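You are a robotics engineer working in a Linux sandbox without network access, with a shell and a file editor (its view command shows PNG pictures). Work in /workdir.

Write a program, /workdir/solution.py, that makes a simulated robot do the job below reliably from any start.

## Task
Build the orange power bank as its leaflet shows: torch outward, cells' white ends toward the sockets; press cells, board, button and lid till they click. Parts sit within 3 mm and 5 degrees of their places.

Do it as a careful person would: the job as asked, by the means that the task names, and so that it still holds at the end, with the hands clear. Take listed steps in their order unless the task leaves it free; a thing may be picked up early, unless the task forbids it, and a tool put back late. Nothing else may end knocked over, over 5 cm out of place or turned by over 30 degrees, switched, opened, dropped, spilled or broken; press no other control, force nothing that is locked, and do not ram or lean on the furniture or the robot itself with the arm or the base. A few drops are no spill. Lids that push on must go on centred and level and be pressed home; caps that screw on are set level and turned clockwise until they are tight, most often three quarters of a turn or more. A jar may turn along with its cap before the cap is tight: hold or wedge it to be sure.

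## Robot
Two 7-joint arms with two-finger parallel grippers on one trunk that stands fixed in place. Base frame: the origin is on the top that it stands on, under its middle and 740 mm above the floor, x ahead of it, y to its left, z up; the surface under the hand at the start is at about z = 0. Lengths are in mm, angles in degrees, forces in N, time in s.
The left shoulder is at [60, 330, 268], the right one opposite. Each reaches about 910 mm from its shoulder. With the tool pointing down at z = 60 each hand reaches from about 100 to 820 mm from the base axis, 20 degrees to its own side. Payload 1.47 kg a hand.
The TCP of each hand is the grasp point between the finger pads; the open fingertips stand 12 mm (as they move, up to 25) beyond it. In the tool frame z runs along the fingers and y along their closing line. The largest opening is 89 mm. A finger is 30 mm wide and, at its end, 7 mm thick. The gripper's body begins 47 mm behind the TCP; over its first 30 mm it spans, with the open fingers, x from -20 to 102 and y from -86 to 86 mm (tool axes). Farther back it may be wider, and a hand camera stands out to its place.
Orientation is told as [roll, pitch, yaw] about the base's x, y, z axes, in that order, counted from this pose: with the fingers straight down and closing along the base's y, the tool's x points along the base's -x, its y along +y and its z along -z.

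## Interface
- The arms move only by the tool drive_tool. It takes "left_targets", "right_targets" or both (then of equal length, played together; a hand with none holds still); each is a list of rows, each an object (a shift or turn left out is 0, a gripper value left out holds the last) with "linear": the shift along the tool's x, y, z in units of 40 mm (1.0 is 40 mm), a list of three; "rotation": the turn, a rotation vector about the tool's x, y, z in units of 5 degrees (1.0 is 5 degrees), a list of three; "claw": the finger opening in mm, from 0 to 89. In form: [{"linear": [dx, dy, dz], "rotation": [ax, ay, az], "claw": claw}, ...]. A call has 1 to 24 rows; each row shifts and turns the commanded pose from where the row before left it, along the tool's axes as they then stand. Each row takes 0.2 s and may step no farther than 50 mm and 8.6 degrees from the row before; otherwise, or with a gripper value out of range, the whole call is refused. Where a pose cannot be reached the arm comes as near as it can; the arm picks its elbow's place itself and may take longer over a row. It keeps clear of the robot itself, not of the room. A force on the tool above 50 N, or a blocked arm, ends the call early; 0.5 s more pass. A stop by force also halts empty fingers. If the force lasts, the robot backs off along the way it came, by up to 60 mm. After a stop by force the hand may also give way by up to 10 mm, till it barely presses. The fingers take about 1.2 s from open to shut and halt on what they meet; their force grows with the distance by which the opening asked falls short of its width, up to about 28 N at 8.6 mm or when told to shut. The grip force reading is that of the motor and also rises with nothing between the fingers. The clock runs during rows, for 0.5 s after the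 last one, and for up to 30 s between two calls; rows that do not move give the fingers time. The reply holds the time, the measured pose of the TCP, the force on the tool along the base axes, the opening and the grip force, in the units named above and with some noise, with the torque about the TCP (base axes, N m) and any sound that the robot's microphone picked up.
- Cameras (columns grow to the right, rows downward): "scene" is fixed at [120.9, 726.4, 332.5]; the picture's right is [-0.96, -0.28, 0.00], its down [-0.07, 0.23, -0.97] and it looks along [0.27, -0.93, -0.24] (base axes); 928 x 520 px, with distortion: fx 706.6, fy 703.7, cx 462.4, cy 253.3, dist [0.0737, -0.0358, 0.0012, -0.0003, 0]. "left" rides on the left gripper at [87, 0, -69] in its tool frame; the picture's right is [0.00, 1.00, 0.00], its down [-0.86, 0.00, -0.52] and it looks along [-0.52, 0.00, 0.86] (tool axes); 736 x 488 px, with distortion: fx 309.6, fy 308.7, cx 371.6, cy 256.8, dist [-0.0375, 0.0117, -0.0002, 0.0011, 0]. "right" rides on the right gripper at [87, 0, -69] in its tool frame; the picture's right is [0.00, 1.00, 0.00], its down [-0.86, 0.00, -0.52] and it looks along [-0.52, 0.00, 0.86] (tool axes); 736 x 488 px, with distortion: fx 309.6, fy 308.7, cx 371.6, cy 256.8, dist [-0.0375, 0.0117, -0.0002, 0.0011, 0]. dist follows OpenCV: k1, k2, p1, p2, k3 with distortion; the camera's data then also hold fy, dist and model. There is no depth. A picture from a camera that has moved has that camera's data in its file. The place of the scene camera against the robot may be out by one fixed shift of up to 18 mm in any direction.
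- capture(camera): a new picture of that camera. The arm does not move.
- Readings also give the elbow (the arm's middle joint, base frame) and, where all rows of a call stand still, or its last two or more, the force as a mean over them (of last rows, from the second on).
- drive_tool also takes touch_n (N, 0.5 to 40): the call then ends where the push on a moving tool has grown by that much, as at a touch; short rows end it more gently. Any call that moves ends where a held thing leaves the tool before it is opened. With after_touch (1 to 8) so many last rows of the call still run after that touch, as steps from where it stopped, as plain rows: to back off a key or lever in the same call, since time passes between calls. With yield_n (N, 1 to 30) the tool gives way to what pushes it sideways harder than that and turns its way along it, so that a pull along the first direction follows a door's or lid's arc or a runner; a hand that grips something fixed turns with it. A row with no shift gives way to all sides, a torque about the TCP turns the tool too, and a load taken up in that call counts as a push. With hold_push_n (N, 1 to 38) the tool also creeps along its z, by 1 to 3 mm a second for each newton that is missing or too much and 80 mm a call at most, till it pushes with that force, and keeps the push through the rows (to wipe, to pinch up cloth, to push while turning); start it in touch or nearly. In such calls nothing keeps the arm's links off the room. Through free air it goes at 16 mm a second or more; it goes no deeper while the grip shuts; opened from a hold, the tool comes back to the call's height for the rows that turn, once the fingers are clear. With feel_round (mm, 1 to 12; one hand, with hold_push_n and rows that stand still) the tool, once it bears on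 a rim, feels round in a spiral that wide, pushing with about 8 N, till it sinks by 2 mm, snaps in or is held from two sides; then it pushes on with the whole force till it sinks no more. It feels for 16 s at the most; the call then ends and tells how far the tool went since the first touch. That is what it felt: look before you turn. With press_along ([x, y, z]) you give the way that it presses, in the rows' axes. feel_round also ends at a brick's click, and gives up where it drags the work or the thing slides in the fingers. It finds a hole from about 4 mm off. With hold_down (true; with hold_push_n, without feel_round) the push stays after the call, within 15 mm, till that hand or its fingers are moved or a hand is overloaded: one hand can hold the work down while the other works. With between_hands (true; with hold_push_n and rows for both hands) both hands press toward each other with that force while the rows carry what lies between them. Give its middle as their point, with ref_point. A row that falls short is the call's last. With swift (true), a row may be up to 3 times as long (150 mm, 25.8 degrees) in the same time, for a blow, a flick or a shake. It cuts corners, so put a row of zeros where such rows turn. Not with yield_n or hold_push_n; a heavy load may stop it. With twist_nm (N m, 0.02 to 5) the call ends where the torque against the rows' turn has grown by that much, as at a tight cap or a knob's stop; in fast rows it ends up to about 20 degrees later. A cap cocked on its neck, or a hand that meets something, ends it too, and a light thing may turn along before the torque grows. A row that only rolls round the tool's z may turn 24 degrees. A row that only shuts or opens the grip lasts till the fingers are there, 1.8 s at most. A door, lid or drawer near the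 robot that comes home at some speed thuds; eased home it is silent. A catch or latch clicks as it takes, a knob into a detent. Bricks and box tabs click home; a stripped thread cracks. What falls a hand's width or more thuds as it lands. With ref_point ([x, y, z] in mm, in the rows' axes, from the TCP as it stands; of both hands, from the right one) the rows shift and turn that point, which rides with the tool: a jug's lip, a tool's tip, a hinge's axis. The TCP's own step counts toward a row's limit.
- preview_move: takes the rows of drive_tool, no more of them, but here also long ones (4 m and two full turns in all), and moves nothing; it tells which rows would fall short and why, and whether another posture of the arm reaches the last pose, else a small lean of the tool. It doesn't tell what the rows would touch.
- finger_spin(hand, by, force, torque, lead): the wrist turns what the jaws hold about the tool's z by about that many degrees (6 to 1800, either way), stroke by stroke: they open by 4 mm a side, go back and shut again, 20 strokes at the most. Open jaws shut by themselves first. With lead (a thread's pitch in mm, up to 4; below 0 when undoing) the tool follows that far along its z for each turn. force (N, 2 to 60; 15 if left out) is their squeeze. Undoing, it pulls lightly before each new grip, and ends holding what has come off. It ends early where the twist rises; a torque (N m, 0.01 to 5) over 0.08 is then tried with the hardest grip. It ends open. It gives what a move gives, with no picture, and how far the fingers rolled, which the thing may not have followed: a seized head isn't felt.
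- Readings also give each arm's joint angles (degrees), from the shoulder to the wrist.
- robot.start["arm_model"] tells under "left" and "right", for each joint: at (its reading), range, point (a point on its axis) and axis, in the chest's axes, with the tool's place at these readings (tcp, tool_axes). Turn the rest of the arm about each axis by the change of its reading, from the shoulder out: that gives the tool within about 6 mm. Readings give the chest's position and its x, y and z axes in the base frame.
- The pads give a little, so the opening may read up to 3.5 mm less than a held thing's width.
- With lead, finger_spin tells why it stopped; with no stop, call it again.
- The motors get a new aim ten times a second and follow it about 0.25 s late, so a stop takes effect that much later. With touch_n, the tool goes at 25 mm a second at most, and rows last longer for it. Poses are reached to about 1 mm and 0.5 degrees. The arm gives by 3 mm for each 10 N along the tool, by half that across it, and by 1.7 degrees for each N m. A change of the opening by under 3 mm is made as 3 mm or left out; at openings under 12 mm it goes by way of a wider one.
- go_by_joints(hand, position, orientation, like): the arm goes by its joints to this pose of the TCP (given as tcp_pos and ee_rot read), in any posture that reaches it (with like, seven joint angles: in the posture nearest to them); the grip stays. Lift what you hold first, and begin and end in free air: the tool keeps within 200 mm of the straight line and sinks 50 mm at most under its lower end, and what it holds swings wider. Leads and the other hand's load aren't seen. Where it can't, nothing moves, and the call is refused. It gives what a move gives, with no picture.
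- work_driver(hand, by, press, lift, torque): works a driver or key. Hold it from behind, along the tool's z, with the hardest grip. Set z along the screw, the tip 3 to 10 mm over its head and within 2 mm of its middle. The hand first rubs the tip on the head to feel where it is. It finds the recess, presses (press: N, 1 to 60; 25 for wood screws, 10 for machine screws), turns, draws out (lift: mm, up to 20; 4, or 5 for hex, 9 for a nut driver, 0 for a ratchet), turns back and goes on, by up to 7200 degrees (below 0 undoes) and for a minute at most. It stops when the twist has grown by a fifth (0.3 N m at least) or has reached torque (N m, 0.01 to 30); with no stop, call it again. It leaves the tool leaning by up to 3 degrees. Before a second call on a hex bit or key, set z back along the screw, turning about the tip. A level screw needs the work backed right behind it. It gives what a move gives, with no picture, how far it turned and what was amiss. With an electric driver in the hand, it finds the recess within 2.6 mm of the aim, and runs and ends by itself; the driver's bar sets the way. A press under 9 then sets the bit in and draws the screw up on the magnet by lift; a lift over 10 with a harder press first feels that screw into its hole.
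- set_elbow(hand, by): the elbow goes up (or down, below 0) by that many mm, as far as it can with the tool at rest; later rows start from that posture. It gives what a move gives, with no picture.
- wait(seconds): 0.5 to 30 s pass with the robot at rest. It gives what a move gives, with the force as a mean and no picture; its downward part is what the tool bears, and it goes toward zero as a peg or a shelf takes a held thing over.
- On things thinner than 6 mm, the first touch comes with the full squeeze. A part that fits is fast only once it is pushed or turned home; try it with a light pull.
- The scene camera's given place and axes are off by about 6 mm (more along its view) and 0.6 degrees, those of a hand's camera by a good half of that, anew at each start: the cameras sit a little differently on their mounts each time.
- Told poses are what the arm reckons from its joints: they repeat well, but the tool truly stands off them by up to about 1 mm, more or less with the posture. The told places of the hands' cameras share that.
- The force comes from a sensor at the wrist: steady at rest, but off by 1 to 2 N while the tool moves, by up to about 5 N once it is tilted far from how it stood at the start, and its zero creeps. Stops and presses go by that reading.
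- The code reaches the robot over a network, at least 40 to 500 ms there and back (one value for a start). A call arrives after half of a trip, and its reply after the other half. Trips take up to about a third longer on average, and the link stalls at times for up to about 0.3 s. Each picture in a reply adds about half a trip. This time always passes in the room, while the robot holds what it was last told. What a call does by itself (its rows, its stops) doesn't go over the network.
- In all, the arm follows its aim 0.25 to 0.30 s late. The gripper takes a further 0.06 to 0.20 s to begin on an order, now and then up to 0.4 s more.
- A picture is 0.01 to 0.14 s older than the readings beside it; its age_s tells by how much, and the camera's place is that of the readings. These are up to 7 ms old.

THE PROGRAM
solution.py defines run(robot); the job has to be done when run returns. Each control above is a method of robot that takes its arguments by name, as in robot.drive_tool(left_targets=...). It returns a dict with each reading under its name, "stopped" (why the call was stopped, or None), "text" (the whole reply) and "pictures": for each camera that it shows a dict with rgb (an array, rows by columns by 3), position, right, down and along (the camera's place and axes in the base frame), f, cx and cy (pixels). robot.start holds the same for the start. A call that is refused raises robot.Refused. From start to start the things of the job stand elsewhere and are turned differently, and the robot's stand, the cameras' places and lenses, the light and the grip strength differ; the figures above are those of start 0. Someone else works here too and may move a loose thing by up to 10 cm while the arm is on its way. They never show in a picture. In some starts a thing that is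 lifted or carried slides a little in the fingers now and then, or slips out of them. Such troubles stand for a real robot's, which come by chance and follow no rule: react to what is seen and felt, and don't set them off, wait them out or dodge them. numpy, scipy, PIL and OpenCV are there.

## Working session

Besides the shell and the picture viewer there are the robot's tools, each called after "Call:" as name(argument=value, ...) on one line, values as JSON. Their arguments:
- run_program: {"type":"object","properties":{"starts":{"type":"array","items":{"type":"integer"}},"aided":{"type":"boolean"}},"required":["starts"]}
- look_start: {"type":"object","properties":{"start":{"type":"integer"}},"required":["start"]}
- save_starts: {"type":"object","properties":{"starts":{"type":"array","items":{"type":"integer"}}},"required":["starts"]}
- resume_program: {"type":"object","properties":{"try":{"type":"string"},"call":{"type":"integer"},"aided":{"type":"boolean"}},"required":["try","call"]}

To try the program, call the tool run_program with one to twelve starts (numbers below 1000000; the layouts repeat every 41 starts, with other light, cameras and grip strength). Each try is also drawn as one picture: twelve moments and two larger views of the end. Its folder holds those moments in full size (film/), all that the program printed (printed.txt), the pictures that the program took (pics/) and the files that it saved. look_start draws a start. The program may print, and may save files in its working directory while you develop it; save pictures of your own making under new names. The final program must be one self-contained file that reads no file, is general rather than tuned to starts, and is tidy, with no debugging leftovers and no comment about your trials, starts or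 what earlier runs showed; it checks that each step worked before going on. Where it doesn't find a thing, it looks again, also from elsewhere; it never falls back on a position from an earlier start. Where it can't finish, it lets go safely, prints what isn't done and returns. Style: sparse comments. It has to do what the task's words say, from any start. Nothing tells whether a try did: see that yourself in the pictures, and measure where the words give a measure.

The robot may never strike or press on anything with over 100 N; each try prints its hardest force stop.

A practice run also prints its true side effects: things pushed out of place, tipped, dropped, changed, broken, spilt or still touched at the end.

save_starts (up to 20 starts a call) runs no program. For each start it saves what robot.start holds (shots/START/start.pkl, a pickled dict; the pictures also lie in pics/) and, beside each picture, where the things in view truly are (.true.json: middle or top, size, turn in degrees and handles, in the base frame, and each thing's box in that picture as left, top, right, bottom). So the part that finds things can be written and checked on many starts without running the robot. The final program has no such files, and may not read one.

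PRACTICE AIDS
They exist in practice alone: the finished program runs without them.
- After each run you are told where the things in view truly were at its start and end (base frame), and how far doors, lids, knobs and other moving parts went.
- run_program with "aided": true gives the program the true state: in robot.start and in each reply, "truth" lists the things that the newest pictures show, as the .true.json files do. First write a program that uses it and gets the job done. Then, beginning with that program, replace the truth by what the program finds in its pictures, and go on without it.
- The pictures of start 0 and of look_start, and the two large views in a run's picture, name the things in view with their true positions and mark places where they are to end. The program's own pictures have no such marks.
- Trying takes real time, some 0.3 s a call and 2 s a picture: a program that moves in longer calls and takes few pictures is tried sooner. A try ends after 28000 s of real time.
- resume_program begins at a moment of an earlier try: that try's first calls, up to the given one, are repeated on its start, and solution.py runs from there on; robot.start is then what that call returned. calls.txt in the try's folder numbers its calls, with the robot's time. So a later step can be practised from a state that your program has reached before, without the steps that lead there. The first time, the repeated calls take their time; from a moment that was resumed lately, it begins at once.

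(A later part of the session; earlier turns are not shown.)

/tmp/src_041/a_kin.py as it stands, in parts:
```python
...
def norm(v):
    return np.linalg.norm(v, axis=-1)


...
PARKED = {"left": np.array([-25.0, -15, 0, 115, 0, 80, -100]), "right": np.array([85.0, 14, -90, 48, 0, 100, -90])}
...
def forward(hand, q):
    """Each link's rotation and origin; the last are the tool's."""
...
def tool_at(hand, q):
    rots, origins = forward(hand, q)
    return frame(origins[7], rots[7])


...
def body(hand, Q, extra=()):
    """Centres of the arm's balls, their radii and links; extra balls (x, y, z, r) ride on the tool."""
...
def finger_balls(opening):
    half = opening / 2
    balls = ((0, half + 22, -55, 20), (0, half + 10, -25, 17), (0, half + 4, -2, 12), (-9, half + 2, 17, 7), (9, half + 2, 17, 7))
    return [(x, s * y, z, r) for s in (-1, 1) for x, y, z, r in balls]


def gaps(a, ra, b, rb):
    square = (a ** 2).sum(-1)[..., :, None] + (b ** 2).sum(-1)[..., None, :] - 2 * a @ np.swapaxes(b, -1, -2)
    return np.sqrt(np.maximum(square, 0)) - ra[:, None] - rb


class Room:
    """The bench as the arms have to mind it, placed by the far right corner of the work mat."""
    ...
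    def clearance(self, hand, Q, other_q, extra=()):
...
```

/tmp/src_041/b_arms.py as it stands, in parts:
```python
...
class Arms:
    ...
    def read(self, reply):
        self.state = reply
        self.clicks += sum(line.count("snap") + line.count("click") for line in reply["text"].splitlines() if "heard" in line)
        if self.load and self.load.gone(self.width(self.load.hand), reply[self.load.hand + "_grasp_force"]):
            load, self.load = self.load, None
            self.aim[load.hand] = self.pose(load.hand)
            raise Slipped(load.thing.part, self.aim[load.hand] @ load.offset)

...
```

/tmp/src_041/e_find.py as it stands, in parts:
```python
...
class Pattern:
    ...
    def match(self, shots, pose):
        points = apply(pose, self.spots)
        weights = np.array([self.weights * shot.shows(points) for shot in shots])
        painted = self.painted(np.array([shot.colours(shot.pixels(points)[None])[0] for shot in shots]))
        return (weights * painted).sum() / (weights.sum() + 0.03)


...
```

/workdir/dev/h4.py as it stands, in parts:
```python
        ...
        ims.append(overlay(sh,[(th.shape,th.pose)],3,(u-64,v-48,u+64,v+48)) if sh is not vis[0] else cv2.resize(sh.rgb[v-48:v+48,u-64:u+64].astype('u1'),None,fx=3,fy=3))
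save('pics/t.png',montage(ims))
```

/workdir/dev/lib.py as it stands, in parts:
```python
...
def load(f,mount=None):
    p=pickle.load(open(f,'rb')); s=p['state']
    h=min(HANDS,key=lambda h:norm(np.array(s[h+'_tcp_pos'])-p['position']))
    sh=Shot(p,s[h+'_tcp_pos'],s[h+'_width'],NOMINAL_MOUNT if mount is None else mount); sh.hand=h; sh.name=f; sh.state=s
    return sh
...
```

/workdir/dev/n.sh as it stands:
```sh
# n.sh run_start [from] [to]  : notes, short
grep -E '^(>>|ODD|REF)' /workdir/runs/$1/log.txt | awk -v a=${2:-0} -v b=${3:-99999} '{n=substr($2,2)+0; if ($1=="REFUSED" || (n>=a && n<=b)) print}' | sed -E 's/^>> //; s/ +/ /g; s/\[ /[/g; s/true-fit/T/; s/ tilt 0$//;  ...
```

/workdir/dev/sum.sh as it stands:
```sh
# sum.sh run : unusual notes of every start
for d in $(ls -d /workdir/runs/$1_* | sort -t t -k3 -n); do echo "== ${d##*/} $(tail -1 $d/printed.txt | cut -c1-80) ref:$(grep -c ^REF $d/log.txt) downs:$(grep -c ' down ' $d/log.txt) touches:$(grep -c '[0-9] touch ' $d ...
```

```bash
cd /workdir; H=26 sh dev/sum.sh 044 | grep -v -E "would fall short|slipped out|SLIDE|slid lid"
```

```text
== 044_start1 TROUBLE the button cannot be brought to its place ref:0 downs:7 touches:5
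#26 stock 5 1 {'cell': 1}
#187 DROP cell pick [ 277. -264. 62.] ([278.0, -266.0, 9.0], 16)
#210 stock 7 1 {'cell': 1}
#385 DROP cell pick [476. -51. 64.] ([475.0, -49.0, 9.0], 1)
#467 DROP board way 1.00 [ 335. -172. 79.] ([336.0, -173.0, 15.0], 0)
#522 DROP button way 0.16 [ 464. -335. 72.] ([442.0, -339.0, 9.0], 90)
#539 stock 5 1 {'pad': 2}
#552 plan relay none
#552 plan relay none
#552 plan relay none
#552 plan relay none
#552 plan relay none
#552 plan relay none
#552 plan relay none
#552 plan relay none
#552 plan relay none
#552 plan relay none
#552 plan relay none
#552 plan relay none
#552 plan relay none
#552 plan relay none
#552 again the button cannot be brought to its place
== 044_start3 TROUBLE the board cannot be brought to its place ref:6 downs:9 touches:4
ODD #62 go_by_joints right ['stopped (right hand): the held thing left the tool; the commanded pose is now the measured one']
#86 plan relay right cost 129 price 24 [ 239.31 -479.1 ] lift 0.0
#119 plan relay up right cost 302 price 187 [ 200. -320.] lift 1.0
ODD #260 drive_tool right ['the right tool went since the first touch: [-2.9, 0.3, -9.3]', 'stopped in row 2 (right hand): it sank and bears again, or
#275 again the cell is not where it was
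#295 stock 6 1 {'lid': 1}
#330 DROP cell pick [365. -70. 61.] ([344.0, -46.0, 9.0], 110)
#416 again the cell lies the other way round
#430 again the cell lies the other way round
#506 slid cell
#554 DROP cell way 0.56 [ 392. -176. 108.] ([451.0, -114.0, 9.0], 54)
#575 stock 6 1 {'lid': 1}
#654 DROP board pick [ 295. -539. 78.] ([263.0, -525.0, 6.0], 7)
#674 plan relay none
#674 plan relay none
#674 plan relay none
#674 again the board cannot be brought to its place
#692 plan relay none
#692 plan relay none
#692 plan relay none
== 044_start4 TROUBLE the button is not where it was ref:0 downs:6 touches:6
ODD #52 drive_tool left ['the left tool went since the first touch: [2.1, -1.4, -9.3]', 'stopped in row 2 (left hand): it sank and bears again, or is 
ODD #90 drive_tool left ['the left tool went since the first touch: [0.3, 3.0, -8.1]', 'stopped in row 2 (left hand): it sank and bears again, or is h
#154 DROP cell way 0.95 [318. -62. 77.] ([319.0, -64.0, 17.0], 20)
#340 DROP cell way 1.00 [ 347. -138. 78.] ([340.0, -138.0, 12.0], 0)
#396 DROP board pick [ 292. -309. 79.] ([302.0, -333.0, 6.0], 10)
#485 DROP button way 0.12 [ 160. -220. 73.] ([162.0, -154.0, 6.0], 90)
#519 again the button is not where it was
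#551 again the button is not where it was
#583 again the button is not where it was
#615 again the button is not where it was
#647 again the button is not where it was
#679 again the button is not where it was
#711 again the button is not where it was
#743 again the button is not where it was
#775 again the button is not where it was
#807 again the button is not where it was
== 044_start5 TROUBLE the board cannot be brought to its place ref:2 downs:8 touches:4
#171 DROP cell pick [ 291. -152. 70.] ([291.0, -151.0, 9.0], 7)
#195 stock 7 1 {'pad': 2, 'lid': 1}
#233 slid cell
#379 DROP cell pick [ 162. -242. 67.] ([163.0, -277.0, 9.0], 146)
#484 DROP board way 0.66 [ 427. -426. 130.] ([494.0, -433.0, 4.0], 0)
#508 plan relay none
#508 plan relay none
#508 plan relay none
#508 plan relay none
#508 again the board cannot be brought to its place
#530 plan relay none
#530 plan relay none
#530 plan relay none
#530 plan relay none
#530 again the board cannot be brought to its place
#552 plan relay none
#552 plan relay none
#552 plan relay none
#552 plan relay none
#552 again the board cannot be brought to its place
#574 plan relay none
#574 plan relay none
#574 plan relay none
== 044_start6 TROUBLE the button is not where it was ref:0 downs:25 touches:31
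#111 again the socket plate is not where it was
#128 plan relay left cost 155 price 66 [ 232.24 -372.42] lift 0.0
#145 again the socket plate lies the other way round
#145 plan relay left cost 137 price 72 [ 232.43 -373.36] lift 0.0
#175 plan relay up right cost 345 price 187 [ 250. -168.] lift 0.0
ODD #212 go_by_joints right ['the right forearm leant on something, up to 27 N', 'stopped (right hand): the arm was blocked (forearm on something outs
ODD #213 go_by_joints right ['the right forearm leant on something, up to 31 N', 'stopped (right hand): the arm was blocked (forearm on something outs
ODD #214 go_by_joints right ['the right forearm leant on something, up to 21 N']
#277 DROP cell pick [296. 120. 64.] ([295.0, 119.0, 9.0], 1)
#465 DROP cell pick [336. 183. 64.] ([334.0, 180.0, 9.0], 7)
#547 DROP board way 0.85 [ 177. -184. 81.] ([181.0, -184.0, 14.0], 27)
ODD #633 drive_tool right ['heard: thud']
#633 DROP button way 0.52 [ 479. -232. 192.] ([491.0, -300.0, 6.0], 90)
#666 again the button is not where it was
#699 again the button is not where it was
#718 stock 5 1 {'pad': 2}
#730 plan relay right cost 122 price 18 [ 494.45 -302.09] lift 0.0
#758 plan relay up right cost 277 price 187 [ 250. -168.] lift 0.0
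#858 again the button does not click
== 044_start7 TROUBLE the button cannot be brought to its place ref:0 downs:11 touches:11
#149 DROP cell way 1.00 [127. -85. 77.] ([126.0, -85.0, 12.0], 0)
#295 DROP cell pick [162. 40. 65.] ([161.0, 40.0, 9.0], 1)
#380 DROP board pick [ 328. -258. 75.] ([356.0, -251.0, 11.0], 22)
#466 DROP button way 0.52 [ 291. -226. 94.] ([263.0, -189.0, 6.0], 90)
#501 again the fingers met something on their way to the button
#532 again the button is not where it was
#564 again the button is not where it was
#596 again the button is not where it was
#627 again the button is not where it was
#658 again the button is not where it was
#749 again the button does not click
#823 again the button does not click
#898 again the button does not click
#913 again the button is not where it was
#929 plan relay none
#929 plan relay none
#929 plan relay none
#929 plan relay none
#929 plan relay none
#929 plan relay none
#929 plan relay none
```

```bash
cd /workdir; W=170 sh dev/n.sh 044_start4 485 555 | uniq -c -f1 | head -30; W=170 sh dev/n.sh 044_start7 466 830 | grep -v -E "stock|shell \[" | uniq -c -f1 | head -70
```

```text
      1 #485 DROP button way 0.12 [160 -220 73.] ([162.0, -154.0, 6.0], 90)
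      1 #485 again the button slipped out of the fingers
      1 #504 stock 5 1 {}
      1 #504 plan button left cost 45 price 0 [161.83 -156.39] lift 0.0
      1 #519 sight button [1.68 0.38 -3.16 0 0 0 ] 0.33 | T [-1.5 2.9 1.2] 22 tilt 90
      1 #519 again the button is not where it was
      1 #536 stock 5 1 {}
      1 #536 plan button left cost 45 price 0 [162.9 -155.34] lift 0.0
      1 #551 sight button [3.14 0.25 1.95 0 0 0 ] 0.37 | T [-4. 1.4 -3.9] -3 tilt 90
      1 #551 again the button is not where it was
      1 #466 DROP button way 0.52 [291. -226. 94.] ([263.0, -189.0, 6.0], 90)
      1 #466 again the button slipped out of the fingers
      1 #483 plan button left cost 46 price 0 [264.78 -189.69] lift 0.0
      1 #498 sight button [-2.85 -1.1 -5.21 0 0 0 ] 0.51 | T [0.3 -1.6 3.2] 98 tilt 90
      1 #501 again the fingers met something on their way to the button
      1 #517 plan button left cost 45 price 0 [264.46 -189.39] lift 0.0
      1 #532 sight button [-1.46 1.39 -3.13 0 0 0 ] 0.44 | T [0 -1. 1.1] 28 tilt 90
      1 #532 again the button is not where it was
      1 #549 plan button left cost 46 price 0 [264.08 -189.17] lift 0.0
      1 #564 sight button [-1.15 0.29 -2.37 0 0 0 ] 0.44 | T [0 -0.3 0.4] 38 tilt 90
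      1 #564 again the button is not where it was
      1 #581 plan button left cost 46 price 0 [264.19 -189.36] lift 0.0
      1 #596 sight button [-0.67 0.04 -0.24 0 0 0 ] 0.38 | T [-0.8 0.9 -1.8] -32 tilt 90
      1 #596 again the button is not where it was
      1 #612 plan button left cost 46 price 0 [264.05 -189.09] lift 0.0
      1 #627 sight button [0.1 0.16 0.66 0 0 0 ] 0.33 | T [-1. -0.1 -2.6] -24 tilt 90
      1 #627 again the button is not where it was
      1 #643 plan button left cost 46 price 0 [264.23 -189.23] lift 0.0
      1 #658 sight button [-1.26 -1.05 0.8 0 0 0 ] 0.32 | T [-0.4 1.7 -2.8] 8 tilt 90
      1 #658 again the button is not where it was
      1 #675 plan button left cost 46 price 0 [263.97 -189.15] lift 0.0
      1 #690 sight button [1.21 0.63 -3.62 0 0 0 ] 0.52 | T [0.1 -0.7 1.6] -82 tilt 90
      1 #693 shut button [0.45 -0.21 0.26 0 0 -0.12] (12.0, 18.5, ([0.4, -0.5, 0.6])) 
      1 #700 load button [0.01 0 1.13 0 -2.61 0 ] 0.74 | T [-0.8 0.4 0.3] -90 tilt 90
      1 #705 down button [-0.02 -0.38 0.16 0.1 -0.2 -0.12] -1.5 
      1 #711 check button [-1.41 -0.6 0.42 0 0 0 ] 0.88 | T [1.4 0.7 -2.2] -90 tilt 90
      1 #711 paint button 0.97
      1 #716 touch button [0.61 -0.14 1.25 0.1 -0.2 0 ] [0.9 -0.8 0.8] 
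      1 #728 pressed button [-1.01 -2.38 2.25 2.5 -0.8 0.02] (([0.8, -1. , 46. ]), 0) 
      1 #734 touch button [0.15 0.2 1.35 0.1 -0.2 0 ] [0.6 -0.4 2.5] 
      1 #747 pressed button [-0.81 -2.35 3.25 2.8 -1. 0.02] (([1.2, -5.3, 45.9]), 0) 
      1 #749 again the button does not click
      1 #749 plan button left cost 14 price 0 [244.88 -80.88] lift 0.0
      1 #764 sight button [-0.45 5.77 0.67 0 0 0 ] 0.55 | T [1.3 0.2 -1.5] -90 tilt 90
      1 #767 shut button [-0.07 -0.31 0.48 0 -0.1 0 ] (11.6, 19.7, ([0.7, -0.4, 0.6])) 
      1 #774 load button [0.34 0 -1.07 0 -2.45 0 ] 0.64 | T [0.9 0.1 -0.8] -90 tilt 90
      1 #774 load button [1.17 0.01 -1.72 0 -4.14 0 ] 0.8 | T [0.1 0 -0.2] -90 tilt 90
      1 #779 down button [-0.34 -0.29 -0.84 -0.1 0 -0.17] -1.5 
      1 #785 check button [0.15 -0.43 0.48 0 0 0 ] 0.88 | T [1.1 0.6 -1.2] -90 tilt 90
      1 #785 paint button 0.97
      1 #790 touch button [-0.47 -0.18 1.2 0 0 -0.11] [0.6 -0.5 1.1] 
      1 #802 pressed button [-0.51 -2.51 2.1 2.3 -0.7 0.01] (([-0.6, -1.1, 46.8]), 0) 
      1 #808 touch button [0.27 -0.36 1.1 0 -0.1 -0.11] [0.5 -0.2 1.9] 
      1 #821 pressed button [-0.81 -3.16 3.3 2.5 -0.8 0.01] (([0.5, -4.8, 45.8]), 0) 
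      1 #823 again the button does not click
      1 #823 plan button left cost 16 price 0 [244.71 -76.2 ] lift 0.0
```

```bash
cd /workdir; grep -E '^#(20[7-9]|21[0-6]) ' runs/044_start6/log.txt | cut -c1-420; cat src/a_kin.py | sed -n 95,300p
```

```text
#207 drive_tool right {'touch_n': 3} t=302.6 p=[260.0, -181.0, 25.2] r=[-0.1, 57.0, -53.6] F=[0.3, -0.9, 0.8] M=[0.07, -0.04, -0.09] w=47.7 g=0.0 q=[19.1, 16.5, -17.4, 150.1, 52.1, 69.3, -170.4] ["stopped in row 9 (right hand): the force on the tool changed by as much as was asked; the commanded pose now lies on the row's line, as far along as the tool got"]
#208 drive_tool right {} t=303.7 p=[259.8, -180.9, 25.2] r=[-0.1, 57.0, -53.6] F=[0.2, -0.8, 0.3] M=[0.09, 0.0, -0.07] w=47.7 g=0.1 q=[19.1, 16.5, -17.4, 150.1, 52.1, 69.3, -170.4]
#209 drive_tool right {} t=305.7 p=[259.3, -179.8, 26.3] r=[-0.1, 57.0, -53.6] F=[0.0, -0.9, 0.0] M=[0.1, -0.02, -0.1] w=40.3 g=22.4 q=[19.2, 16.2, -17.3, 150.3, 52.1, 69.3, -170.2]
#210 drive_tool right {} t=307.4 p=[259.2, -180.5, 44.0] r=[-0.1, 57.1, -53.7] F=[0.0, -0.5, -0.1] M=[0.08, -0.03, -0.07] w=40.3 g=22.7 q=[19.1, 12.1, -18.0, 151.3, 49.9, 70.5, -167.3]
#211 drive_tool right {} t=308.6 p=[258.7, -180.7, 67.7] r=[-0.1, 57.1, -53.6] F=[0.1, -0.4, -0.2] M=[0.09, -0.01, -0.04] w=40.3 g=22.0 q=[18.9, 6.5, -18.7, 152.4, 47.0, 72.4, -163.2]
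#212 go_by_joints right {} t=310.8 p=[227.3, -200.2, 77.5] r=[-5.1, 13.1, -38.7] F=[0.1, -0.1, -0.3] M=[0.0, 0.01, 0.01] w=40.3 g=22.9 q=[29.7, -29.6, -0.7, 170.5, 12.9, 49.6, -122.1] dq=51.9 ['the right forearm leant on something, up to 27 N', 'stopped (right hand): the arm was blocked (forearm on something outside); the commanded pose is now the measured one']
#213 go_by_joints right {} t=312.1 p=[236.4, -199.9, 79.6] r=[-4.1, 10.5, -40.0] F=[0.1, -0.4, -0.1] M=[0.07, 0.0, 0.0] w=40.3 g=22.3 q=[29.3, -30.3, 0.4, 170.7, 11.6, 47.8, -119.1] dq=67.4 ['the right forearm leant on something, up to 31 N', 'stopped (right hand): the arm was blocked (forearm on something outside); the commanded pose is now the measured one']
#214 go_by_joints right {} t=314.1 p=[230.3, -89.2, 106.7] r=[-6.9, -22.1, -32.3] F=[0.0, 0.5, 0.1] M=[-0.05, -0.02, 0.01] w=40.3 g=22.9 q=[46.2, -15.1, 21.8, 153.9, -18.9, 52.5, -66.3] dq=0.4 ['the right forearm leant on something, up to 21 N']
#215 go_by_joints right {} t=315.6 p=[231.8, -147.5, 70.8] r=[0.2, -33.2, -48.4] F=[-0.1, 1.1, 0.4] M=[-0.08, 0.0, -0.02] w=40.3 g=22.9 q=[41.8, -14.2, 27.9, 162.1, -30.4, 50.3, -39.9] dq=1.2
#216 preview_move right {} ['every row is in reach']
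def tilt_of(T):
    return np.degrees(np.arccos(np.clip(T[2, 2], -1, 1)))


def wrap(degrees, period=360.0):
    return (degrees + period / 2) % period - period / 2


def norm(v):
    return np.linalg.norm(v, axis=-1)


def unit(v):
    return v / (norm(v)[..., None] + 1e-12)


# ---------------------------------------------------------------- arm model

LIMITS = np.array([[-175, 175], [-116, 118], [-175, 175], [-3, 181], [-175, 175], [-95, 178], [-175, 175]], float)
SHOULDER = {"left": np.array([60.0, 330, 268]), "right": np.array([60.0, -330, 268])}
SIGNS = {"left": np.array([-1.0, 1, -1, 1, -1, 1, -1]), "right": np.ones(7)}
UPPER, FORE, WRIST = np.array([52.5, 0, 293]), np.array([-77.5, 0, 342.5]), np.array([-76, 0, 246.8])
FLANGE = np.diag([-1.0, -1.0, 1.0])
JOINT_WEIGHT = np.array([1.0, 1.0, 0.7, 0.7, 0.5, 0.5, 0.25])
PARKED = {"left": np.array([-25.0, -15, 0, 115, 0, 80, -100]), "right": np.array([85.0, 14, -90, 48, 0, 100, -90])}

# Capsules (link, end, end, radius) of the right arm; the left one is its mirror image.
CAPSULES = [
    (0, (0, 0, -240), (0, 0, -130), 60), (0, (0, 0, -100), (0, 0, -90), 54), (1, (0, 0, -60), (0, 0, -5), 46), (1, (0, -5, 0), (0, 80, 0), 47),
    (2, (0, 82, 0), (0, 82, 110), 46), (2, (0, 60, 112), (0, 0, 112), 47), (2, (0, 0, 140), (0, 0, 170), 44),
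    (3, (0, 0, 190), (30, 15, 260), 42), (3, (52, 15, 293), (52, -85, 293), 45),
    (4, (0, -85, 0), (-77, -85, 70), 43), (4, (-77, -60, 70), (-77, 0, 70), 42), (4, (-77, 0, 100), (-77, 0, 170), 40),
    (5, (0, 0, -150), (0, -55, -80), 36), (5, (0, -62, -50), (0, -62, 0), 36),
    (6, (0, -40, 0), (0, 0, 0), 38), (6, (-25, 0, 5), (-76, 0, -5), 41), (6, (-76, 0, 20), (-76, 0, 90), 40),
    (7, (0, -22, -125), (0, -22, -85), 35), (7, (0, 22, -125), (0, 22, -85), 35), (7, (0, -48, -75), (0, 48, -75), 22),
    (7, (87, 0, -72), (87, 0, -72), 21), (7, (40, 0, -112), (70, 0, -88), 10), (7, (-42, 0, -115), (-42, 0, -115), 24)]


def _balls():
    rows = []
    for link, a, b, radius in CAPSULES:
        count = 1 + int(np.ceil(norm(np.subtract(b, a)) / 32))
        rows += [(link, *p, radius) for p in np.linspace(a, b, count)]
    return np.array(rows)


BALLS = _balls()


def forward(hand, q):
    """Each link's rotation and origin; the last are the tool's."""
    a = np.asarray(q, float) * SIGNS[hand]
    rots = [np.broadcast_to(np.eye(3), a.shape[:-1] + (3, 3))]
    for i in range(7):
        rots.append(rots[-1] @ turn_about(1 if i % 2 else 2, a[..., i]))
    rots[7] = rots[7] @ FLANGE
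    shoulder = np.broadcast_to(SHOULDER[hand], a.shape[:-1] + (3,))
    elbow = shoulder + rots[3] @ UPPER
    wrist = elbow + rots[4] @ FORE
    return rots, [shoulder] * 4 + [elbow, wrist, wrist, wrist + rots[6] @ WRIST]


def tool_at(hand, q):
    rots, origins = forward(hand, q)
    return frame(origins[7], rots[7])


def postures(hand, T, step=2.0):
    """All joint sets that give the tool pose T, sampled along the last joint."""
    a7 = np.arange(-172, 172.1, step)
    R6 = T[:3, :3] @ FLANGE @ turn_about(2, -a7)
    reach = T[:3, 3] - R6 @ WRIST - SHOULDER[hand]
    c = (norm(reach) ** 2 - UPPER @ UPPER - FORE @ FORE) / (2 * norm(UPPER) * norm(FORE))
    ok = np.abs(c) < 1
    a7, R6, n = a7[ok], R6[ok], unit(reach[ok])
    a4 = np.degrees(np.arccos(c[ok]) + np.arctan2(UPPER[0], UPPER[2]) - np.arctan2(FORE[0], FORE[2]))
    bend = turn_about(1, a4)
    v = unit(UPPER + bend @ FORE)
    y = np.broadcast_to([0, 1.0, 0], v.shape)
    w = np.cross(v, y)
    k = (R6[:, :, 1] * n).sum(1)
    e1 = R6[:, :, 1] - k[:, None] * n
    cos = -(bend[:, :, 2] * v).sum(1) * k / ((bend[:, :, 2] * w).sum(1) * (norm(e1) + 1e-9))
    e1 = unit(e1)
    found = []
    for side in (1, -1):
        swivel = cos[:, None] * e1 + side * np.sqrt(np.clip(1 - cos ** 2, 0, 1))[:, None] * np.cross(n, e1)
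        R3 = np.stack([n, np.cross(swivel, n), swivel], 2) @ np.stack([v, y, w], 1)
        M = np.swapaxes(R3 @ bend, 1, 2) @ R6
        a5, a6 = np.degrees([np.arctan2(-M[:, 0, 1], M[:, 1, 1]), np.arctan2(-M[:, 2, 0], M[:, 2, 2])])
        for s in (1, -1):
            a1, a2, a3 = np.degrees([np.arctan2(s * R3[:, 1, 2], s * R3[:, 0, 2]), s * np.arccos(np.clip(R3[:, 2, 2], -1, 1)),
                                     np.arctan2(s * R3[:, 2, 1], -s * R3[:, 2, 0])])
            found.append(np.stack([a1, a2, a3, a4, a5, a6, a7], 1)[np.abs(cos) < 1] * SIGNS[hand])
    Q = np.vstack(found)
    return Q[((Q > LIMITS[:, 0] + 2) & (Q < LIMITS[:, 1] - 2)).all(1)]


def follow(hand, Q, T):
    """Joint sets after the least joint motion from Q to the tool pose T, and whether each got there."""
    Q = np.array(Q, float, ndmin=2)
    for _ in range(12):
        rots, origins = forward(hand, Q)
        miss = np.c_[T[:3, 3] - origins[7],
                     200 * Rotation.from_matrix(T[:3, :3] @ np.swapaxes(rots[7], 1, 2)).as_rotvec()]
        if norm(miss).max() < 0.05:
            break
        axes = np.stack([rots[i + 1][:, :, 1 if i % 2 else 2] * SIGNS[hand][i] for i in range(7)], 1)
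        levers = origins[7][:, None] - np.stack(origins[1:], 1)
        J = np.concatenate([np.cross(axes, levers), 200 * axes], 2)
        stride = miss * np.minimum(1, 50 / (norm(miss) + 1e-9))[:, None]
        Q += np.degrees(J @ np.linalg.solve(np.swapaxes(J, 1, 2) @ J + 25 * np.eye(6), stride[..., None]))[..., 0]
    return Q, (norm(miss) < 1) & ((Q > LIMITS[:, 0] + 1.5) & (Q < LIMITS[:, 1] - 1.5)).all(1)


def body(hand, Q, extra=()):
    """Centres of the arm's balls, their radii and links; extra balls (x, y, z, r) ride on the tool."""
    rots, origins = forward(hand, np.array(Q, float, ndmin=2))
    balls = BALLS * [1, 1, 1 if hand == "right" else -1, 1, 1]
    if len(extra):
        balls = np.vstack([balls, np.c_[np.full(len(extra), 7), extra]])
    links = balls[:, 0].astype(int)
    centres = np.concatenate([origins[i][:, None] + balls[links == i, 1:4] @ np.swapaxes(rots[i], 1, 2)
                              for i in range(8)], 1)
    return centres, balls[:, 4], links


def finger_balls(opening):
    half = opening / 2
    balls = ((0, half + 22, -55, 20), (0, half + 10, -25, 17), (0, half + 4, -2, 12), (-9, half + 2, 17, 7), (9, half + 2, 17, 7))
    return [(x, s * y, z, r) for s in (-1, 1) for x, y, z, r in balls]


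def gaps(a, ra, b, rb):
    square = (a ** 2).sum(-1)[..., :, None] + (b ** 2).sum(-1)[..., None, :] - 2 * a @ np.swapaxes(b, -1, -2)
    return np.sqrt(np.maximum(square, 0)) - ra[:, None] - rb


class Room:
    """The bench as the arms have to mind it, placed by the far right corner of the work mat."""

    MAST = np.array([(0, 0, z, 20 + z / 60) for z in range(120, 900, 30)] + [(0, 0, 25, 52), (0, 0, 62, 42), (0, 0, 900, 100)]
                    + [(x, y, 97, 15) for x in range(-100, 60, 26) for y in (-13, 13)], float)

    def __init__(self, corner):
        self.front, self.mat_right = corner
        self.wall = self.mat_right - 73
        self.left = self.mat_right + 690

    def clearance(self, hand, Q, other_q, extra=()):
        P, radii, links = body(hand, Q, extra)
        x, y, z = P[..., 0], P[..., 1], P[..., 2]
        leaflet = np.maximum(0.87 * (self.front + 14 - x) + 0.49 * z, z - 268)
        neighbours = np.maximum(self.left - y, z - 70)
        room = np.minimum.reduce([y - self.wall, leaflet, self.front + 230 - x, neighbours]) - radii - 14 * (links < 6)
        arm = (links > 1) & (np.arange(len(links)) < len(BALLS))
        worst = np.minimum(room[:, links > 1].min(1), (z - radii - 12 * (links < 7))[:, arm].min(1) - 10)
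        other = HANDS[hand == "left"]
        fixed, fixed_radii = self.MAST[:, :3], self.MAST[:, 3]
        if other_q is not None:
            O, other_radii, _ = body(other, other_q, finger_balls(89))
            fixed, fixed_radii = np.vstack([fixed, O[0]]), np.r_[fixed_radii, other_radii]
        moving = links > 1
        radii = radii + 7 * (links < 7) * moving
        worst = np.minimum(worst, gaps(P[:, moving], radii[moving], fixed, fixed_radii).min((1, 2)) - 2)
        near, far = links < 3, links > 4
        worst = np.minimum(worst, gaps(P[:, far], radii[far], P[:, near], radii[near]).min((1, 2)) - 3)
        near, far = (links == 3) | (links == 4), links == 7
        return np.minimum(worst, gaps(P[:, far], radii[far], P[:, near], radii[near]).min((1, 2)) + 7)


def strain(Q):
    """How awkward postures are: near limits, near singular, wrist turned over or elbow low."""
    edge = np.minimum(Q - LIMITS[:, 0], LIMITS[:, 1] - Q)
    return (2 * np.clip(14 - edge, 0, None).sum(-1) + 2 * np.clip(30 - np.abs(Q[..., 5]), 0, None)
            + 2 * np.clip(45 - Q[..., 3], 0, None) + 0.25 * np.abs(Q[..., 4]) + 0.05 * np.abs(Q[..., 2])
            + 0.5 * np.clip(np.abs(Q[..., 1]) - 60, 0, None))


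def choose_posture(room, hand, poses, other_q, extra=(), near=None, step=2.0):
    """Best (cost, joint sets) for a chain of poses, the later ones reached by straight rows."""
    Q = postures(hand, poses[0], step)
    if not len(Q):
        return np.inf, None
    chain, cost, alive = [], np.zeros(len(Q)), np.ones(len(Q), bool)
    if near is not None:
        cost += 0.12 * norm((Q - near) * JOINT_WEIGHT)
    for T in poses:
        if chain:
            Q, alive = follow(hand, Q, T)
        gap = room.clearance(hand, Q, other_q, extra)
        cost = cost + (strain(Q) + 0.06 * np.clip(45 - gap, 0, None) ** 2) / len(poses)
        alive &= gap > 5
        if not alive.any():
            return np.inf, None
        chain, cost, Q = [c[alive] for c in chain + [Q]], cost[alive], Q[alive]
    best = np.argmin(cost)
    return cost[best], [c[best] for c in chain]


def lowest(hand, Q, extra):
    centres, radii, links = body(hand, Q, extra)
    return (centres[..., 2] - radii)[:, links == 7].min(1)


def find_way(room, hand, start, goal, other_q, extra, rng, barred=()):
```

```bash
cd /workdir; sed -n 300,366p src/a_kin.py; cat > dev/k1.py <<'E'
exec(open('/workdir/dev/lib.py').read())
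room=Room((511,-420))
for q in ([18.9, 6.5, -18.7, 152.4, 47.0, 72.4, -163.2],[29.7, -29.6, -0.7, 170.5, 12.9, 49.6, -122.1],[29.3, -30.3, 0.4, 170.7, 11.6, 47.8, -119.1]):
    P,r,l=body('right',q); P=P[0]
    print(room.clearance('right',q,PARKED['left'],finger_balls(40)))
    for L in (4,5,6):
        for M in (0,1,2):
            g=gaps(P[l==L],r[l==L],P[l==M],r[l==M]); i,j=np.unravel_index(g.argmin(),g.shape); print(L,M,g.min().round(1),P[l==L][i].round(),P[l==M][j].round())
E
python3 dev/k1.py; grep -B3 -A3 '^#212 ' runs/044_start6/log.txt | grep -v '^#2[01]' ; grep -n -E "^ *(21[0-4])" runs/044_start6/calls.txt | head; cat dev/lib.py | head -30
```

```text
def find_way(room, hand, start, goal, other_q, extra, rng, barred=()):
    """Joint sets from start to goal, with clear joint-straight stretches between them."""
    ends = np.array([start, goal])
    end_gap = room.clearance(hand, ends, other_q, extra)
    floor = min(34, lowest(hand, ends, extra).min() - 3)

    def price(i, j):
        a, b = nodes[i], nodes[j]
        if any(norm(a - p) < 3 and norm(b - q) < 3 for p, q in barred):
            return np.inf
        Q = np.linspace(a, b, 3 + int(norm((b - a) * JOINT_WEIGHT) / 2))
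        if lowest(hand, Q, extra).min() < floor:
            return np.inf
        away = norm((Q[:, None] - ends) * JOINT_WEIGHT)
        need = np.minimum(16, (end_gap - 2 + 0.25 * away).min(1))
        if (room.clearance(hand, Q, other_q, extra) < need).any():
            return np.inf
        return length[i, j] + 150 * max(0, forward(hand, Q)[0][7][:, 2, 2].max() + 0.9)

    nodes = list(ends)
    for spread in (0, 25, 45, 70, 100):
        if spread:
            for q in ends:
                for dz in (0.5 * spread, 2 * spread, 4 * spread):
                    lifted, ok = follow(hand, q, raised(tool_at(hand, q), dz))
                    nodes += list(lifted[ok])
            mix = rng.uniform(0, 1, (1500, 7)) * 0.4 + rng.uniform(-0.1, 0.7, (1500, 1))
            Q = np.clip(start + mix * (goal - start) + rng.normal(0, spread * 0.5, (1500, 7)), LIMITS[:, 0] + 4, LIMITS[:, 1] - 4)
            rots, origins = forward(hand, Q)
            ok = (origins[7][:, 2] > 100) & (origins[7][:, 2] < 750) & (origins[7][:, 0] > -420)
            Q = Q[ok][np.argsort(rots[7][ok, 2, 2] + rng.uniform(0, spread / 100, ok.sum()))][:300]
            nodes += list(Q[room.clearance(hand, Q, other_q, extra) > 25][:70])
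        N = np.array(nodes)
        length = norm((N[:, None] - N) * JOINT_WEIGHT) + 12
        done, heap, checks = {}, [(0.0, 0.0, 0, None, True)], 0
        while heap and 1 not in done and checks < 1500:
            _, cost, i, parent, checked = heapq.heappop(heap)
            if i in done:
                continue
            if not checked:
                checks += 1
                cost += price(parent, i) - length[parent, i]
                if np.isfinite(cost):
                    heapq.heappush(heap, (cost + 1.5 * length[i, 1] * (i != 1), cost, i, parent, True))
                continue
            done[i] = parent
            for j in range(len(N)):
                if j not in done:
                    total = cost + length[i, j]
                    heapq.heappush(heap, (total + 1.5 * length[j, 1] * (j != 1), total, j, i, False))
        if 1 in done:
            way, i = [], 1
            while i is not None:
                way.append(N[i])
                i = done[i]
            return way[::-1]
    return None


def in_stretches(hand, a, b):
    """Splits a joint-straight move until the tool keeps near a straight line in each piece."""
    path = forward(hand, np.linspace(a, b, 13))[1][7]
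    stray = norm(path - np.linspace(path[0], path[-1], 13)).max()
    if stray < 120 and path[:, 2].min() > min(path[0, 2], path[-1, 2]) - 25:
        return [b]
    return in_stretches(hand, a, (a + b) / 2) + in_stretches(hand, (a + b) / 2, b)

[29.88]
4 0 234.0 [ 277. -323.  423.] [  60. -330.  178.]
4 1 179.2 [ 277. -323.  423.] [  62. -335.  268.]
4 2 71.5 [ 144. -404.  557.] [  78. -324.  437.]
5 0 161.5 [ 290. -371.  271.] [  60. -330.  178.]
5 1 139.2 [ 274. -364.  324.] [  62. -335.  268.]
5 2 126.9 [ 278. -351.  350.] [  72. -326.  379.]
6 0 174.2 [ 314. -356.  254.] [  60. -330.  178.]
6 1 168.6 [ 314. -356.  254.] [  62. -335.  268.]
6 2 189.3 [ 314. -356.  254.] [  72. -326.  379.]
[-20.13]
4 0 201.2 [ 120. -298.  465.] [  60. -330.  178.]
4 1 121.7 [ 120. -298.  465.] [  62. -334.  268.]
4 2 65.5 [  94. -313.  502.] [ -13. -372.  416.]
5 0 138.7 [ 235. -302.  323.] [  60. -330.  178.]
5 1 90.2 [ 189. -321.  386.] [  62. -334.  268.]
5 2 77.8 [ 133. -291.  448.] [  12. -357.  365.]
6 0 136.8 [ 228. -282.  326.] [  60. -330.  178.]
6 1 97.9 [ 228. -282.  326.] [  62. -334.  268.]
6 2 122.2 [ 215. -244.  332.] [  19. -259.  268.]
[-19.93]
4 0 200.9 [ 116. -297.  466.] [  60. -330.  178.]
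4 1 121.1 [ 116. -297.  466.] [  62. -334.  268.]
4 2 65.1 [  90. -312.  502.] [ -15. -372.  415.]
5 0 139.9 [ 234. -301.  325.] [  60. -330.  178.]
5 1 90.6 [ 187. -319.  388.] [  62. -334.  268.]
5 2 77.1 [ 129. -290.  449.] [  11. -358.  365.]
6 0 137.5 [ 226. -280.  328.] [  60. -330.  178.]
6 1 97.9 [ 226. -280.  328.] [  62. -334.  268.]
6 2 119.8 [ 212. -243.  333.] [  20. -258.  268.]
>> #209 shut lying socket plate [-0.29  0.47  0.71  0.22 -0.   -0.08] (40.3, 22.4, array([ 0. , -0.9,  0. ])) 
ODD #212 go_by_joints right ['the right forearm leant on something, up to 27 N', 'stopped (right hand): the arm was blocked (forearm on something outside); the commanded pose is now the measured one']
ODD #213 go_by_joints right ['the right forearm leant on something, up to 31 N', 'stopped (right hand): the arm was blocked (forearm on something outside); the commanded pose is now the measured one']
210:210 307.4 s drive_tool
211:211 308.6 s drive_tool
212:212 310.8 s go_by_joints
213:213 312.1 s go_by_joints
214:214 314.1 s go_by_joints
import pickle,glob,json,sys,time
for f in ('a_kin','c_see','d_parts'): exec(open(f'/workdir/src/{f}.py').read())
np.set_printoptions(precision=2,suppress=True,linewidth=200)
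def load(f,mount=None):
    p=pickle.load(open(f,'rb')); s=p['state']
    h=min(HANDS,key=lambda h:norm(np.array(s[h+'_tcp_pos'])-p['position']))
    sh=Shot(p,s[h+'_tcp_pos'],s[h+'_width'],NOMINAL_MOUNT if mount is None else mount); sh.hand=h; sh.name=f; sh.state=s
    return sh
def ortho(shot,T,x,y,z,res):
    a,b=np.meshgrid(np.arange(x[0],x[1],res)+res/2,np.arange(y[1],y[0],-res)-res/2)
    uv=shot.pixels(apply(T,np.stack([a,b,a*0+z],-1))).astype('f4')
    return np.clip(cv2.remap(shot.rgb,uv,None,cv2.INTER_CUBIC),0,255).astype('u1')
def save(f,im): cv2.imwrite(f,np.ascontiguousarray(im[...,::-1]))
def grid(im,x,y,res,step=10):
    im=np.ascontiguousarray(im)
    for v in np.arange(np.ceil(x[0]/step)*step,x[1],step):
        c=int((v-x[0])/res); cv2.line(im,(c,0),(c,8),(255,255,0)); cv2.putText(im,'%d'%v,(c-8,22),0,.4,(255,255,0))
        for w in np.arange(np.ceil(y[0]/step)*step,y[1],step): cv2.circle(im,(c,int((y[1]-w)/res)),1,(255,255,0),-1)
    for w in np.arange(np.ceil(y[0]/step)*step,y[1],step):
        r=int((y[1]-w)/res); cv2.line(im,(0,r),(8,r),(255,255,0)); cv2.putText(im,'%d'%w,(10,r+4),0,.4,(255,255,0))
    return im
def overlay(shot,items,sc=3,crop=None,gam=1.0):
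    pts=[]
    for shape,pose in items:
        i,uv,n,rim=visible_edges(shot,shape,pose); pts.append(uv)
    al=np.vstack(pts)
    if crop is None: crop=np.r_[np.maximum(al.min(0)-15,0),np.minimum(al.max(0)+15,shot.size)].astype(int)
    x0,y0,x1,y1=crop
    im=cv2.resize((255*(shot.rgb[y0:y1,x0:x1]/255)**gam).astype('u1'),None,fx=sc,fy=sc,interpolation=cv2.INTER_CUBIC)
    for k,uv in enumerate(pts):
```

```bash
cd /workdir; cat > dev/k1.py <<'E'
exec(open('/workdir/dev/lib.py').read())
m=pickle.load(open('runs/044_start6/meta.pkl','rb')); c=m[max(k for k in m if k<212)]['room']; print(c, m[min(m)]['room'])
room=Room(c)
a=np.array([18.9, 6.5, -18.7, 152.4, 47.0, 72.4, -163.2]); b=np.array([29.7, -29.6, -0.7, 170.5, 12.9, 49.6, -122.1])
for f in np.linspace(0,2.3,9):
    q=a+f*(b-a); P,r,l=body('right',q); P=P[0]; i=np.argmin(P[:,1]-r); 
    print(q,room.clearance('right',q,PARKED['left'],finger_balls(40)),l[i],P[i].round(),r[i],(P[i,1]-r[i]-room.wall).round(), tool_at('right',q)[:3,3].round())
q=b;P,r,l=body('right',q); P=P[0]
g=gaps(P,r,room.MAST[:,:3],room.MAST[:,3]); print(g[l>1].min())
print(np.c_[l,P,r].round()[l==4])
E
python3 dev/k1.py; grep -E '^#(21[2-5]) ' runs/044_start6/log.txt | cut -c1-100; grep -c "leant" runs/04[34]*/log.txt runs/03[5-9]*/log.txt | grep -v ":0"
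```

```text
(np.float64(506.0), np.float64(-418.0)) (np.float64(508.0), np.float64(-421.0))
[  18.9    6.5  -18.7  152.4   47.    72.4 -163.2] [27.88] 3 [ 144. -404.  557.] 45.0 42.0 [ 259. -181.   68.]
[  22.     -3.88  -13.52  157.6    37.2    65.84 -151.38] [18.14] 3 [ 106. -414.  562.] 45.0 32.0 [ 230. -183.   71.]
[  25.11  -14.26   -8.35  162.81   27.39   59.29 -139.57] [4.47] 3 [  68. -428.  562.] 45.0 18.0 [ 218. -191.   72.]
[  28.21  -24.64   -3.18  168.01   17.59   52.73 -127.75] [-12.78] 3 [  32. -445.  554.] 45.0 1.0 [ 221. -198.   75.]
[  31.32  -35.02    2.    173.22    7.79   46.18 -115.94] [-33.02] 3 [  -2. -465.  539.] 45.0 -19.0 [ 236. -200.   83.]
[  34.42  -45.39    7.18  178.42   -2.02   39.62 -104.12] [-55.44] 3 [ -32. -487.  518.] 45.0 -41.0 [ 255. -193.   99.]
[ 37.53 -55.77  12.35 183.62 -11.82  33.07 -92.3 ] [-78.97] 3 [ -58. -511.  490.] 45.0 -65.0 [ 272. -179.  122.]
[ 40.63 -66.15  17.52 188.83 -21.63  26.52 -80.49] [-102.35] 3 [ -78. -534.  455.] 45.0 -88.0 [ 281. -160.  149.]
[ 43.74 -76.53  22.7  194.03 -31.43  19.96 -68.67] [-124.15] 3 [ -92. -556.  415.] 45.0 -110.0 [ 283. -141.  174.]
162.08903306275093
[[   4.   16. -454.  548.   43.]
 [   4.   38. -441.  547.   43.]
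 [   4.   61. -429.  545.   43.]
 [   4.   84. -416.  544.   43.]
 [   4.  106. -403.  542.   43.]
 [   4.   94. -382.  543.   42.]
 [   4.   80. -355.  543.   42.]
 [   4.   65. -329.  543.   42.]
 [   4.   81. -320.  520.   40.]
 [   4.   94. -313.  502.   40.]
 [   4.  107. -305.  483.   40.]
 [   4.  120. -298.  465.   40.]]
#212 go_by_joints right {} t=310.8 p=[227.3, -200.2, 77.5] r=[-5.1, 13.1, -38.7] F=[0.1, -0.1, -0.3]
#213 go_by_joints right {} t=312.1 p=[236.4, -199.9, 79.6] r=[-4.1, 10.5, -40.0] F=[0.1, -0.4, -0.1]
#214 go_by_joints right {} t=314.1 p=[230.3, -89.2, 106.7] r=[-6.9, -22.1, -32.3] F=[0.0, 0.5, 0.1] 
#215 go_by_joints right {} t=315.6 p=[231.8, -147.5, 70.8] r=[0.2, -33.2, -48.4] F=[-0.1, 1.1, 0.4] 
runs/044_start6/log.txt:6
```

```bash
cd /workdir; cat > dev/k2.py <<'E'
exec(open('/workdir/dev/lib.py').read())
import re,ast
rows=[]
for f in sorted(glob.glob('runs/04[34]_*/log.txt')):
    prev=None
    for l in open(f):
        m=re.match(r'#(\d+) (\w+) (\w+) .*? t=([\d.]+) p=(\[.*?\]) .* q=(\[.*?\])',l)
        if not m:
            prev=None if not l.startswith('>>') else prev; continue
        cur=(m[2],m[3],float(m[4]),np.array(ast.literal_eval(m[6])),np.array(ast.literal_eval(m[5])))
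        if m[2]=='go_by_joints' and prev and prev[0]=='go_by_joints' and prev[1]==cur[1]:
            d=np.abs(cur[3]-prev[3]); path=forward(cur[1],np.linspace(prev[3],cur[3],40))[1][7]
            rows.append((cur[2]-prev[2],d.max(),norm(np.diff(path,axis=0)).sum(),f[5:-8],m[1],d))
        prev=cur
print(len(rows))
A=np.array([r[:3] for r in rows]); D=np.array([r[5] for r in rows])
import matplotlib; matplotlib.use('Agg'); import matplotlib.pyplot as plt
fig,ax=plt.subplots(1,2,figsize=(12,5)); ax[0].scatter(A[:,1],A[:,0],s=6,c=A[:,2]); ax[1].scatter(A[:,2],A[:,0],s=6,c=A[:,1]); fig.savefig('pics/t.png')
E
python3 dev/k2.py
```

```text
252Traceback (most recent call last):
  File "/workdir/dev/k2.py", line 17, in <module>
    import matplotlib; matplotlib.use('Agg'); import matplotlib.pyplot as plt
    ^^^^^^^^^^^^^^^^^
ModuleNotFoundError: No module named 'matplotlib'
```

View /workdir/pics/t.png

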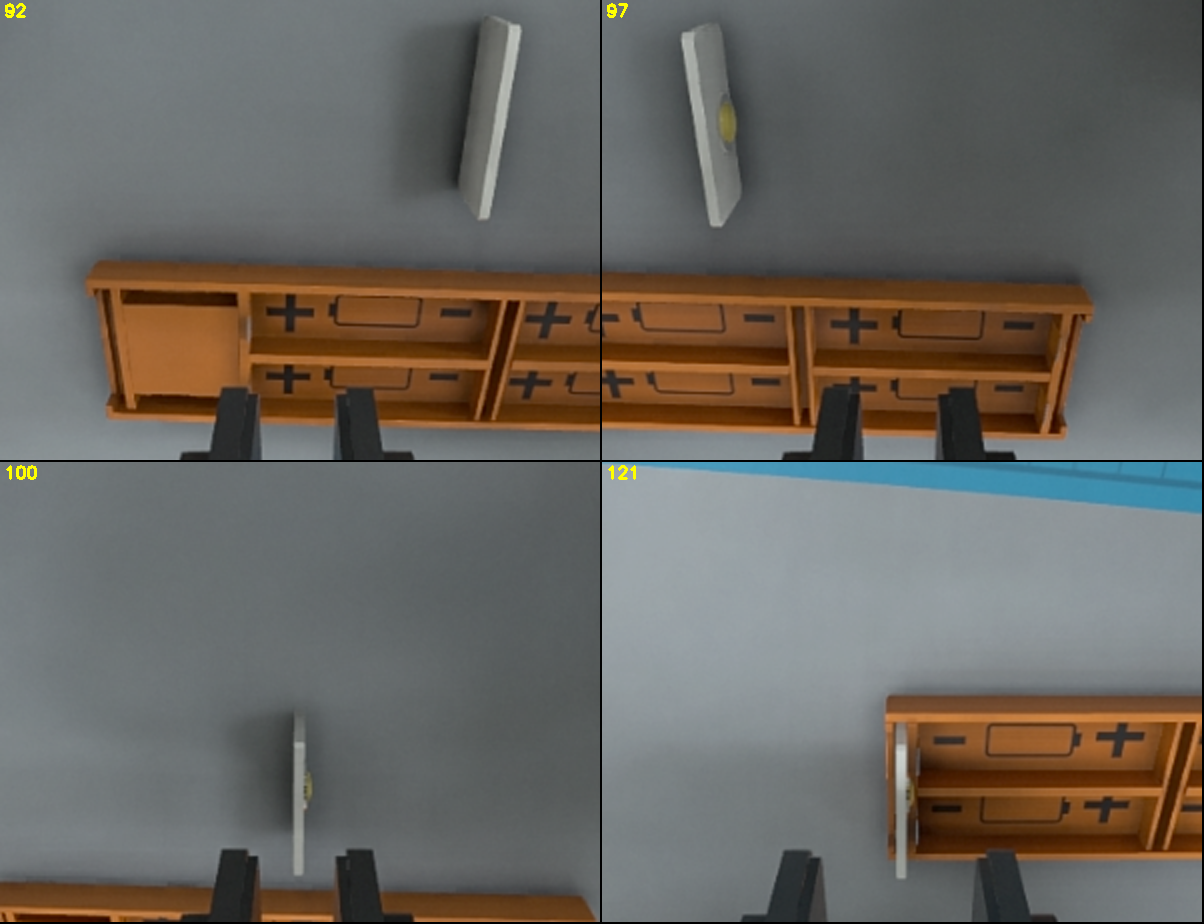

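```bash
cd /workdir; sed -i '/matplotlib/d;/^fig/d' dev/k2.py; cat >> dev/k2.py <<'E'
for lo in range(0,260,20):
    s=(A[:,1]>=lo)&(A[:,1]<lo+20)
    if s.any(): print(lo,s.sum(),np.percentile(A[s,0],[0,25,50,75,100]))
X=np.c_[np.ones(len(A)),A[:,1],A[:,2]]; w=np.linalg.lstsq(X,A[:,0],rcond=None)[0]; r=A[:,0]-X@w; print(w,np.percentile(r,[1,10,50,90,99]))
for i in np.argsort(-r)[:8]: print(rows[i],r[i].round(1))
E
python3 dev/k2.py; grep -h -o "dq=[0-9.]*" runs/04[34]*/log.txt | cut -c4- | sort -n | awk '{a[NR]=$1} END{print NR, a[int(NR/2)], a[int(NR*.9)], a[int(NR*.99)], a[NR-3], a[NR-2],a[NR-1], a[NR]}'
```

```text
252
0 37 [0.9 1.  1.2 1.4 2.2]
20 37 [1.2 1.5 1.7 1.9 2.5]
40 51 [1.6 1.9 2.1 2.3 3. ]
60 41 [2.  2.2 2.3 2.5 3.2]
80 60 [2.4 2.7 2.9 3.  3.7]
100 9 [2.9 3.1 3.1 3.2 3.4]
120 5 [3.5 3.6 3.7 3.8 3.8]
140 11 [3.6 3.8 3.9 4.  4.1]
160 1 [4.2 4.2 4.2 4.2 4.2]
[1.1  0.02 0.  ] [-0.37 -0.26 -0.04  0.44  0.87]
(2.1000000000000227, np.float64(0.20000000000001705), np.float64(1.6044906826362946), '044_start6', '284', array([0.1, 0.1, 0.1, 0.2, 0. , 0. , 0.1])) 1.0
(2.2000000000000455, np.float64(5.899999999999999), np.float64(49.15406629320403), '044_start5', '430', array([0.2, 3.4, 0.2, 2.6, 1.1, 5.9, 0.2])) 1.0
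(3.7000000000000455, np.float64(89.69999999999999), np.float64(65.00182195005596), '044_start1', '653', array([22.6, 28.3, 20. ,  3.6,  2. , 11.1, 89.7])) 1.0
(2.799999999999997, np.float64(41.5), np.float64(465.33434747064854), '044_start5', '17', array([41.5, 25.6,  8.3, 19.3,  0.7, 18.9, 39.8])) 0.8
(3.0, np.float64(55.800000000000004), np.float64(382.18530764439396), '043_start17', '542', array([52.4, 14.2, 45.5, 55.8,  4.5, 30.9, 35.5])) 0.8
(3.1999999999999886, np.float64(69.69999999999999), np.float64(324.6200728102887), '044_start5', '133', array([69.7, 20.7, 17.4,  2.5, 61.5, 49. , 48.5])) 0.7
(2.699999999999932, np.float64(41.0), np.float64(466.4944665493281), '044_start5', '392', array([41. , 26. ,  8.6, 19.9,  0.1, 18.7, 39.2])) 0.7
(2.8000000000000114, np.float64(46.400000000000006), np.float64(522.2745032399412), '044_start1', '172', array([46.4, 27.9,  1.3, 15.3,  1.2, 12.4,  4.3])) 0.7
1255 1.2 4.0 12.5 30.6 51.9 67.4 172.9
```

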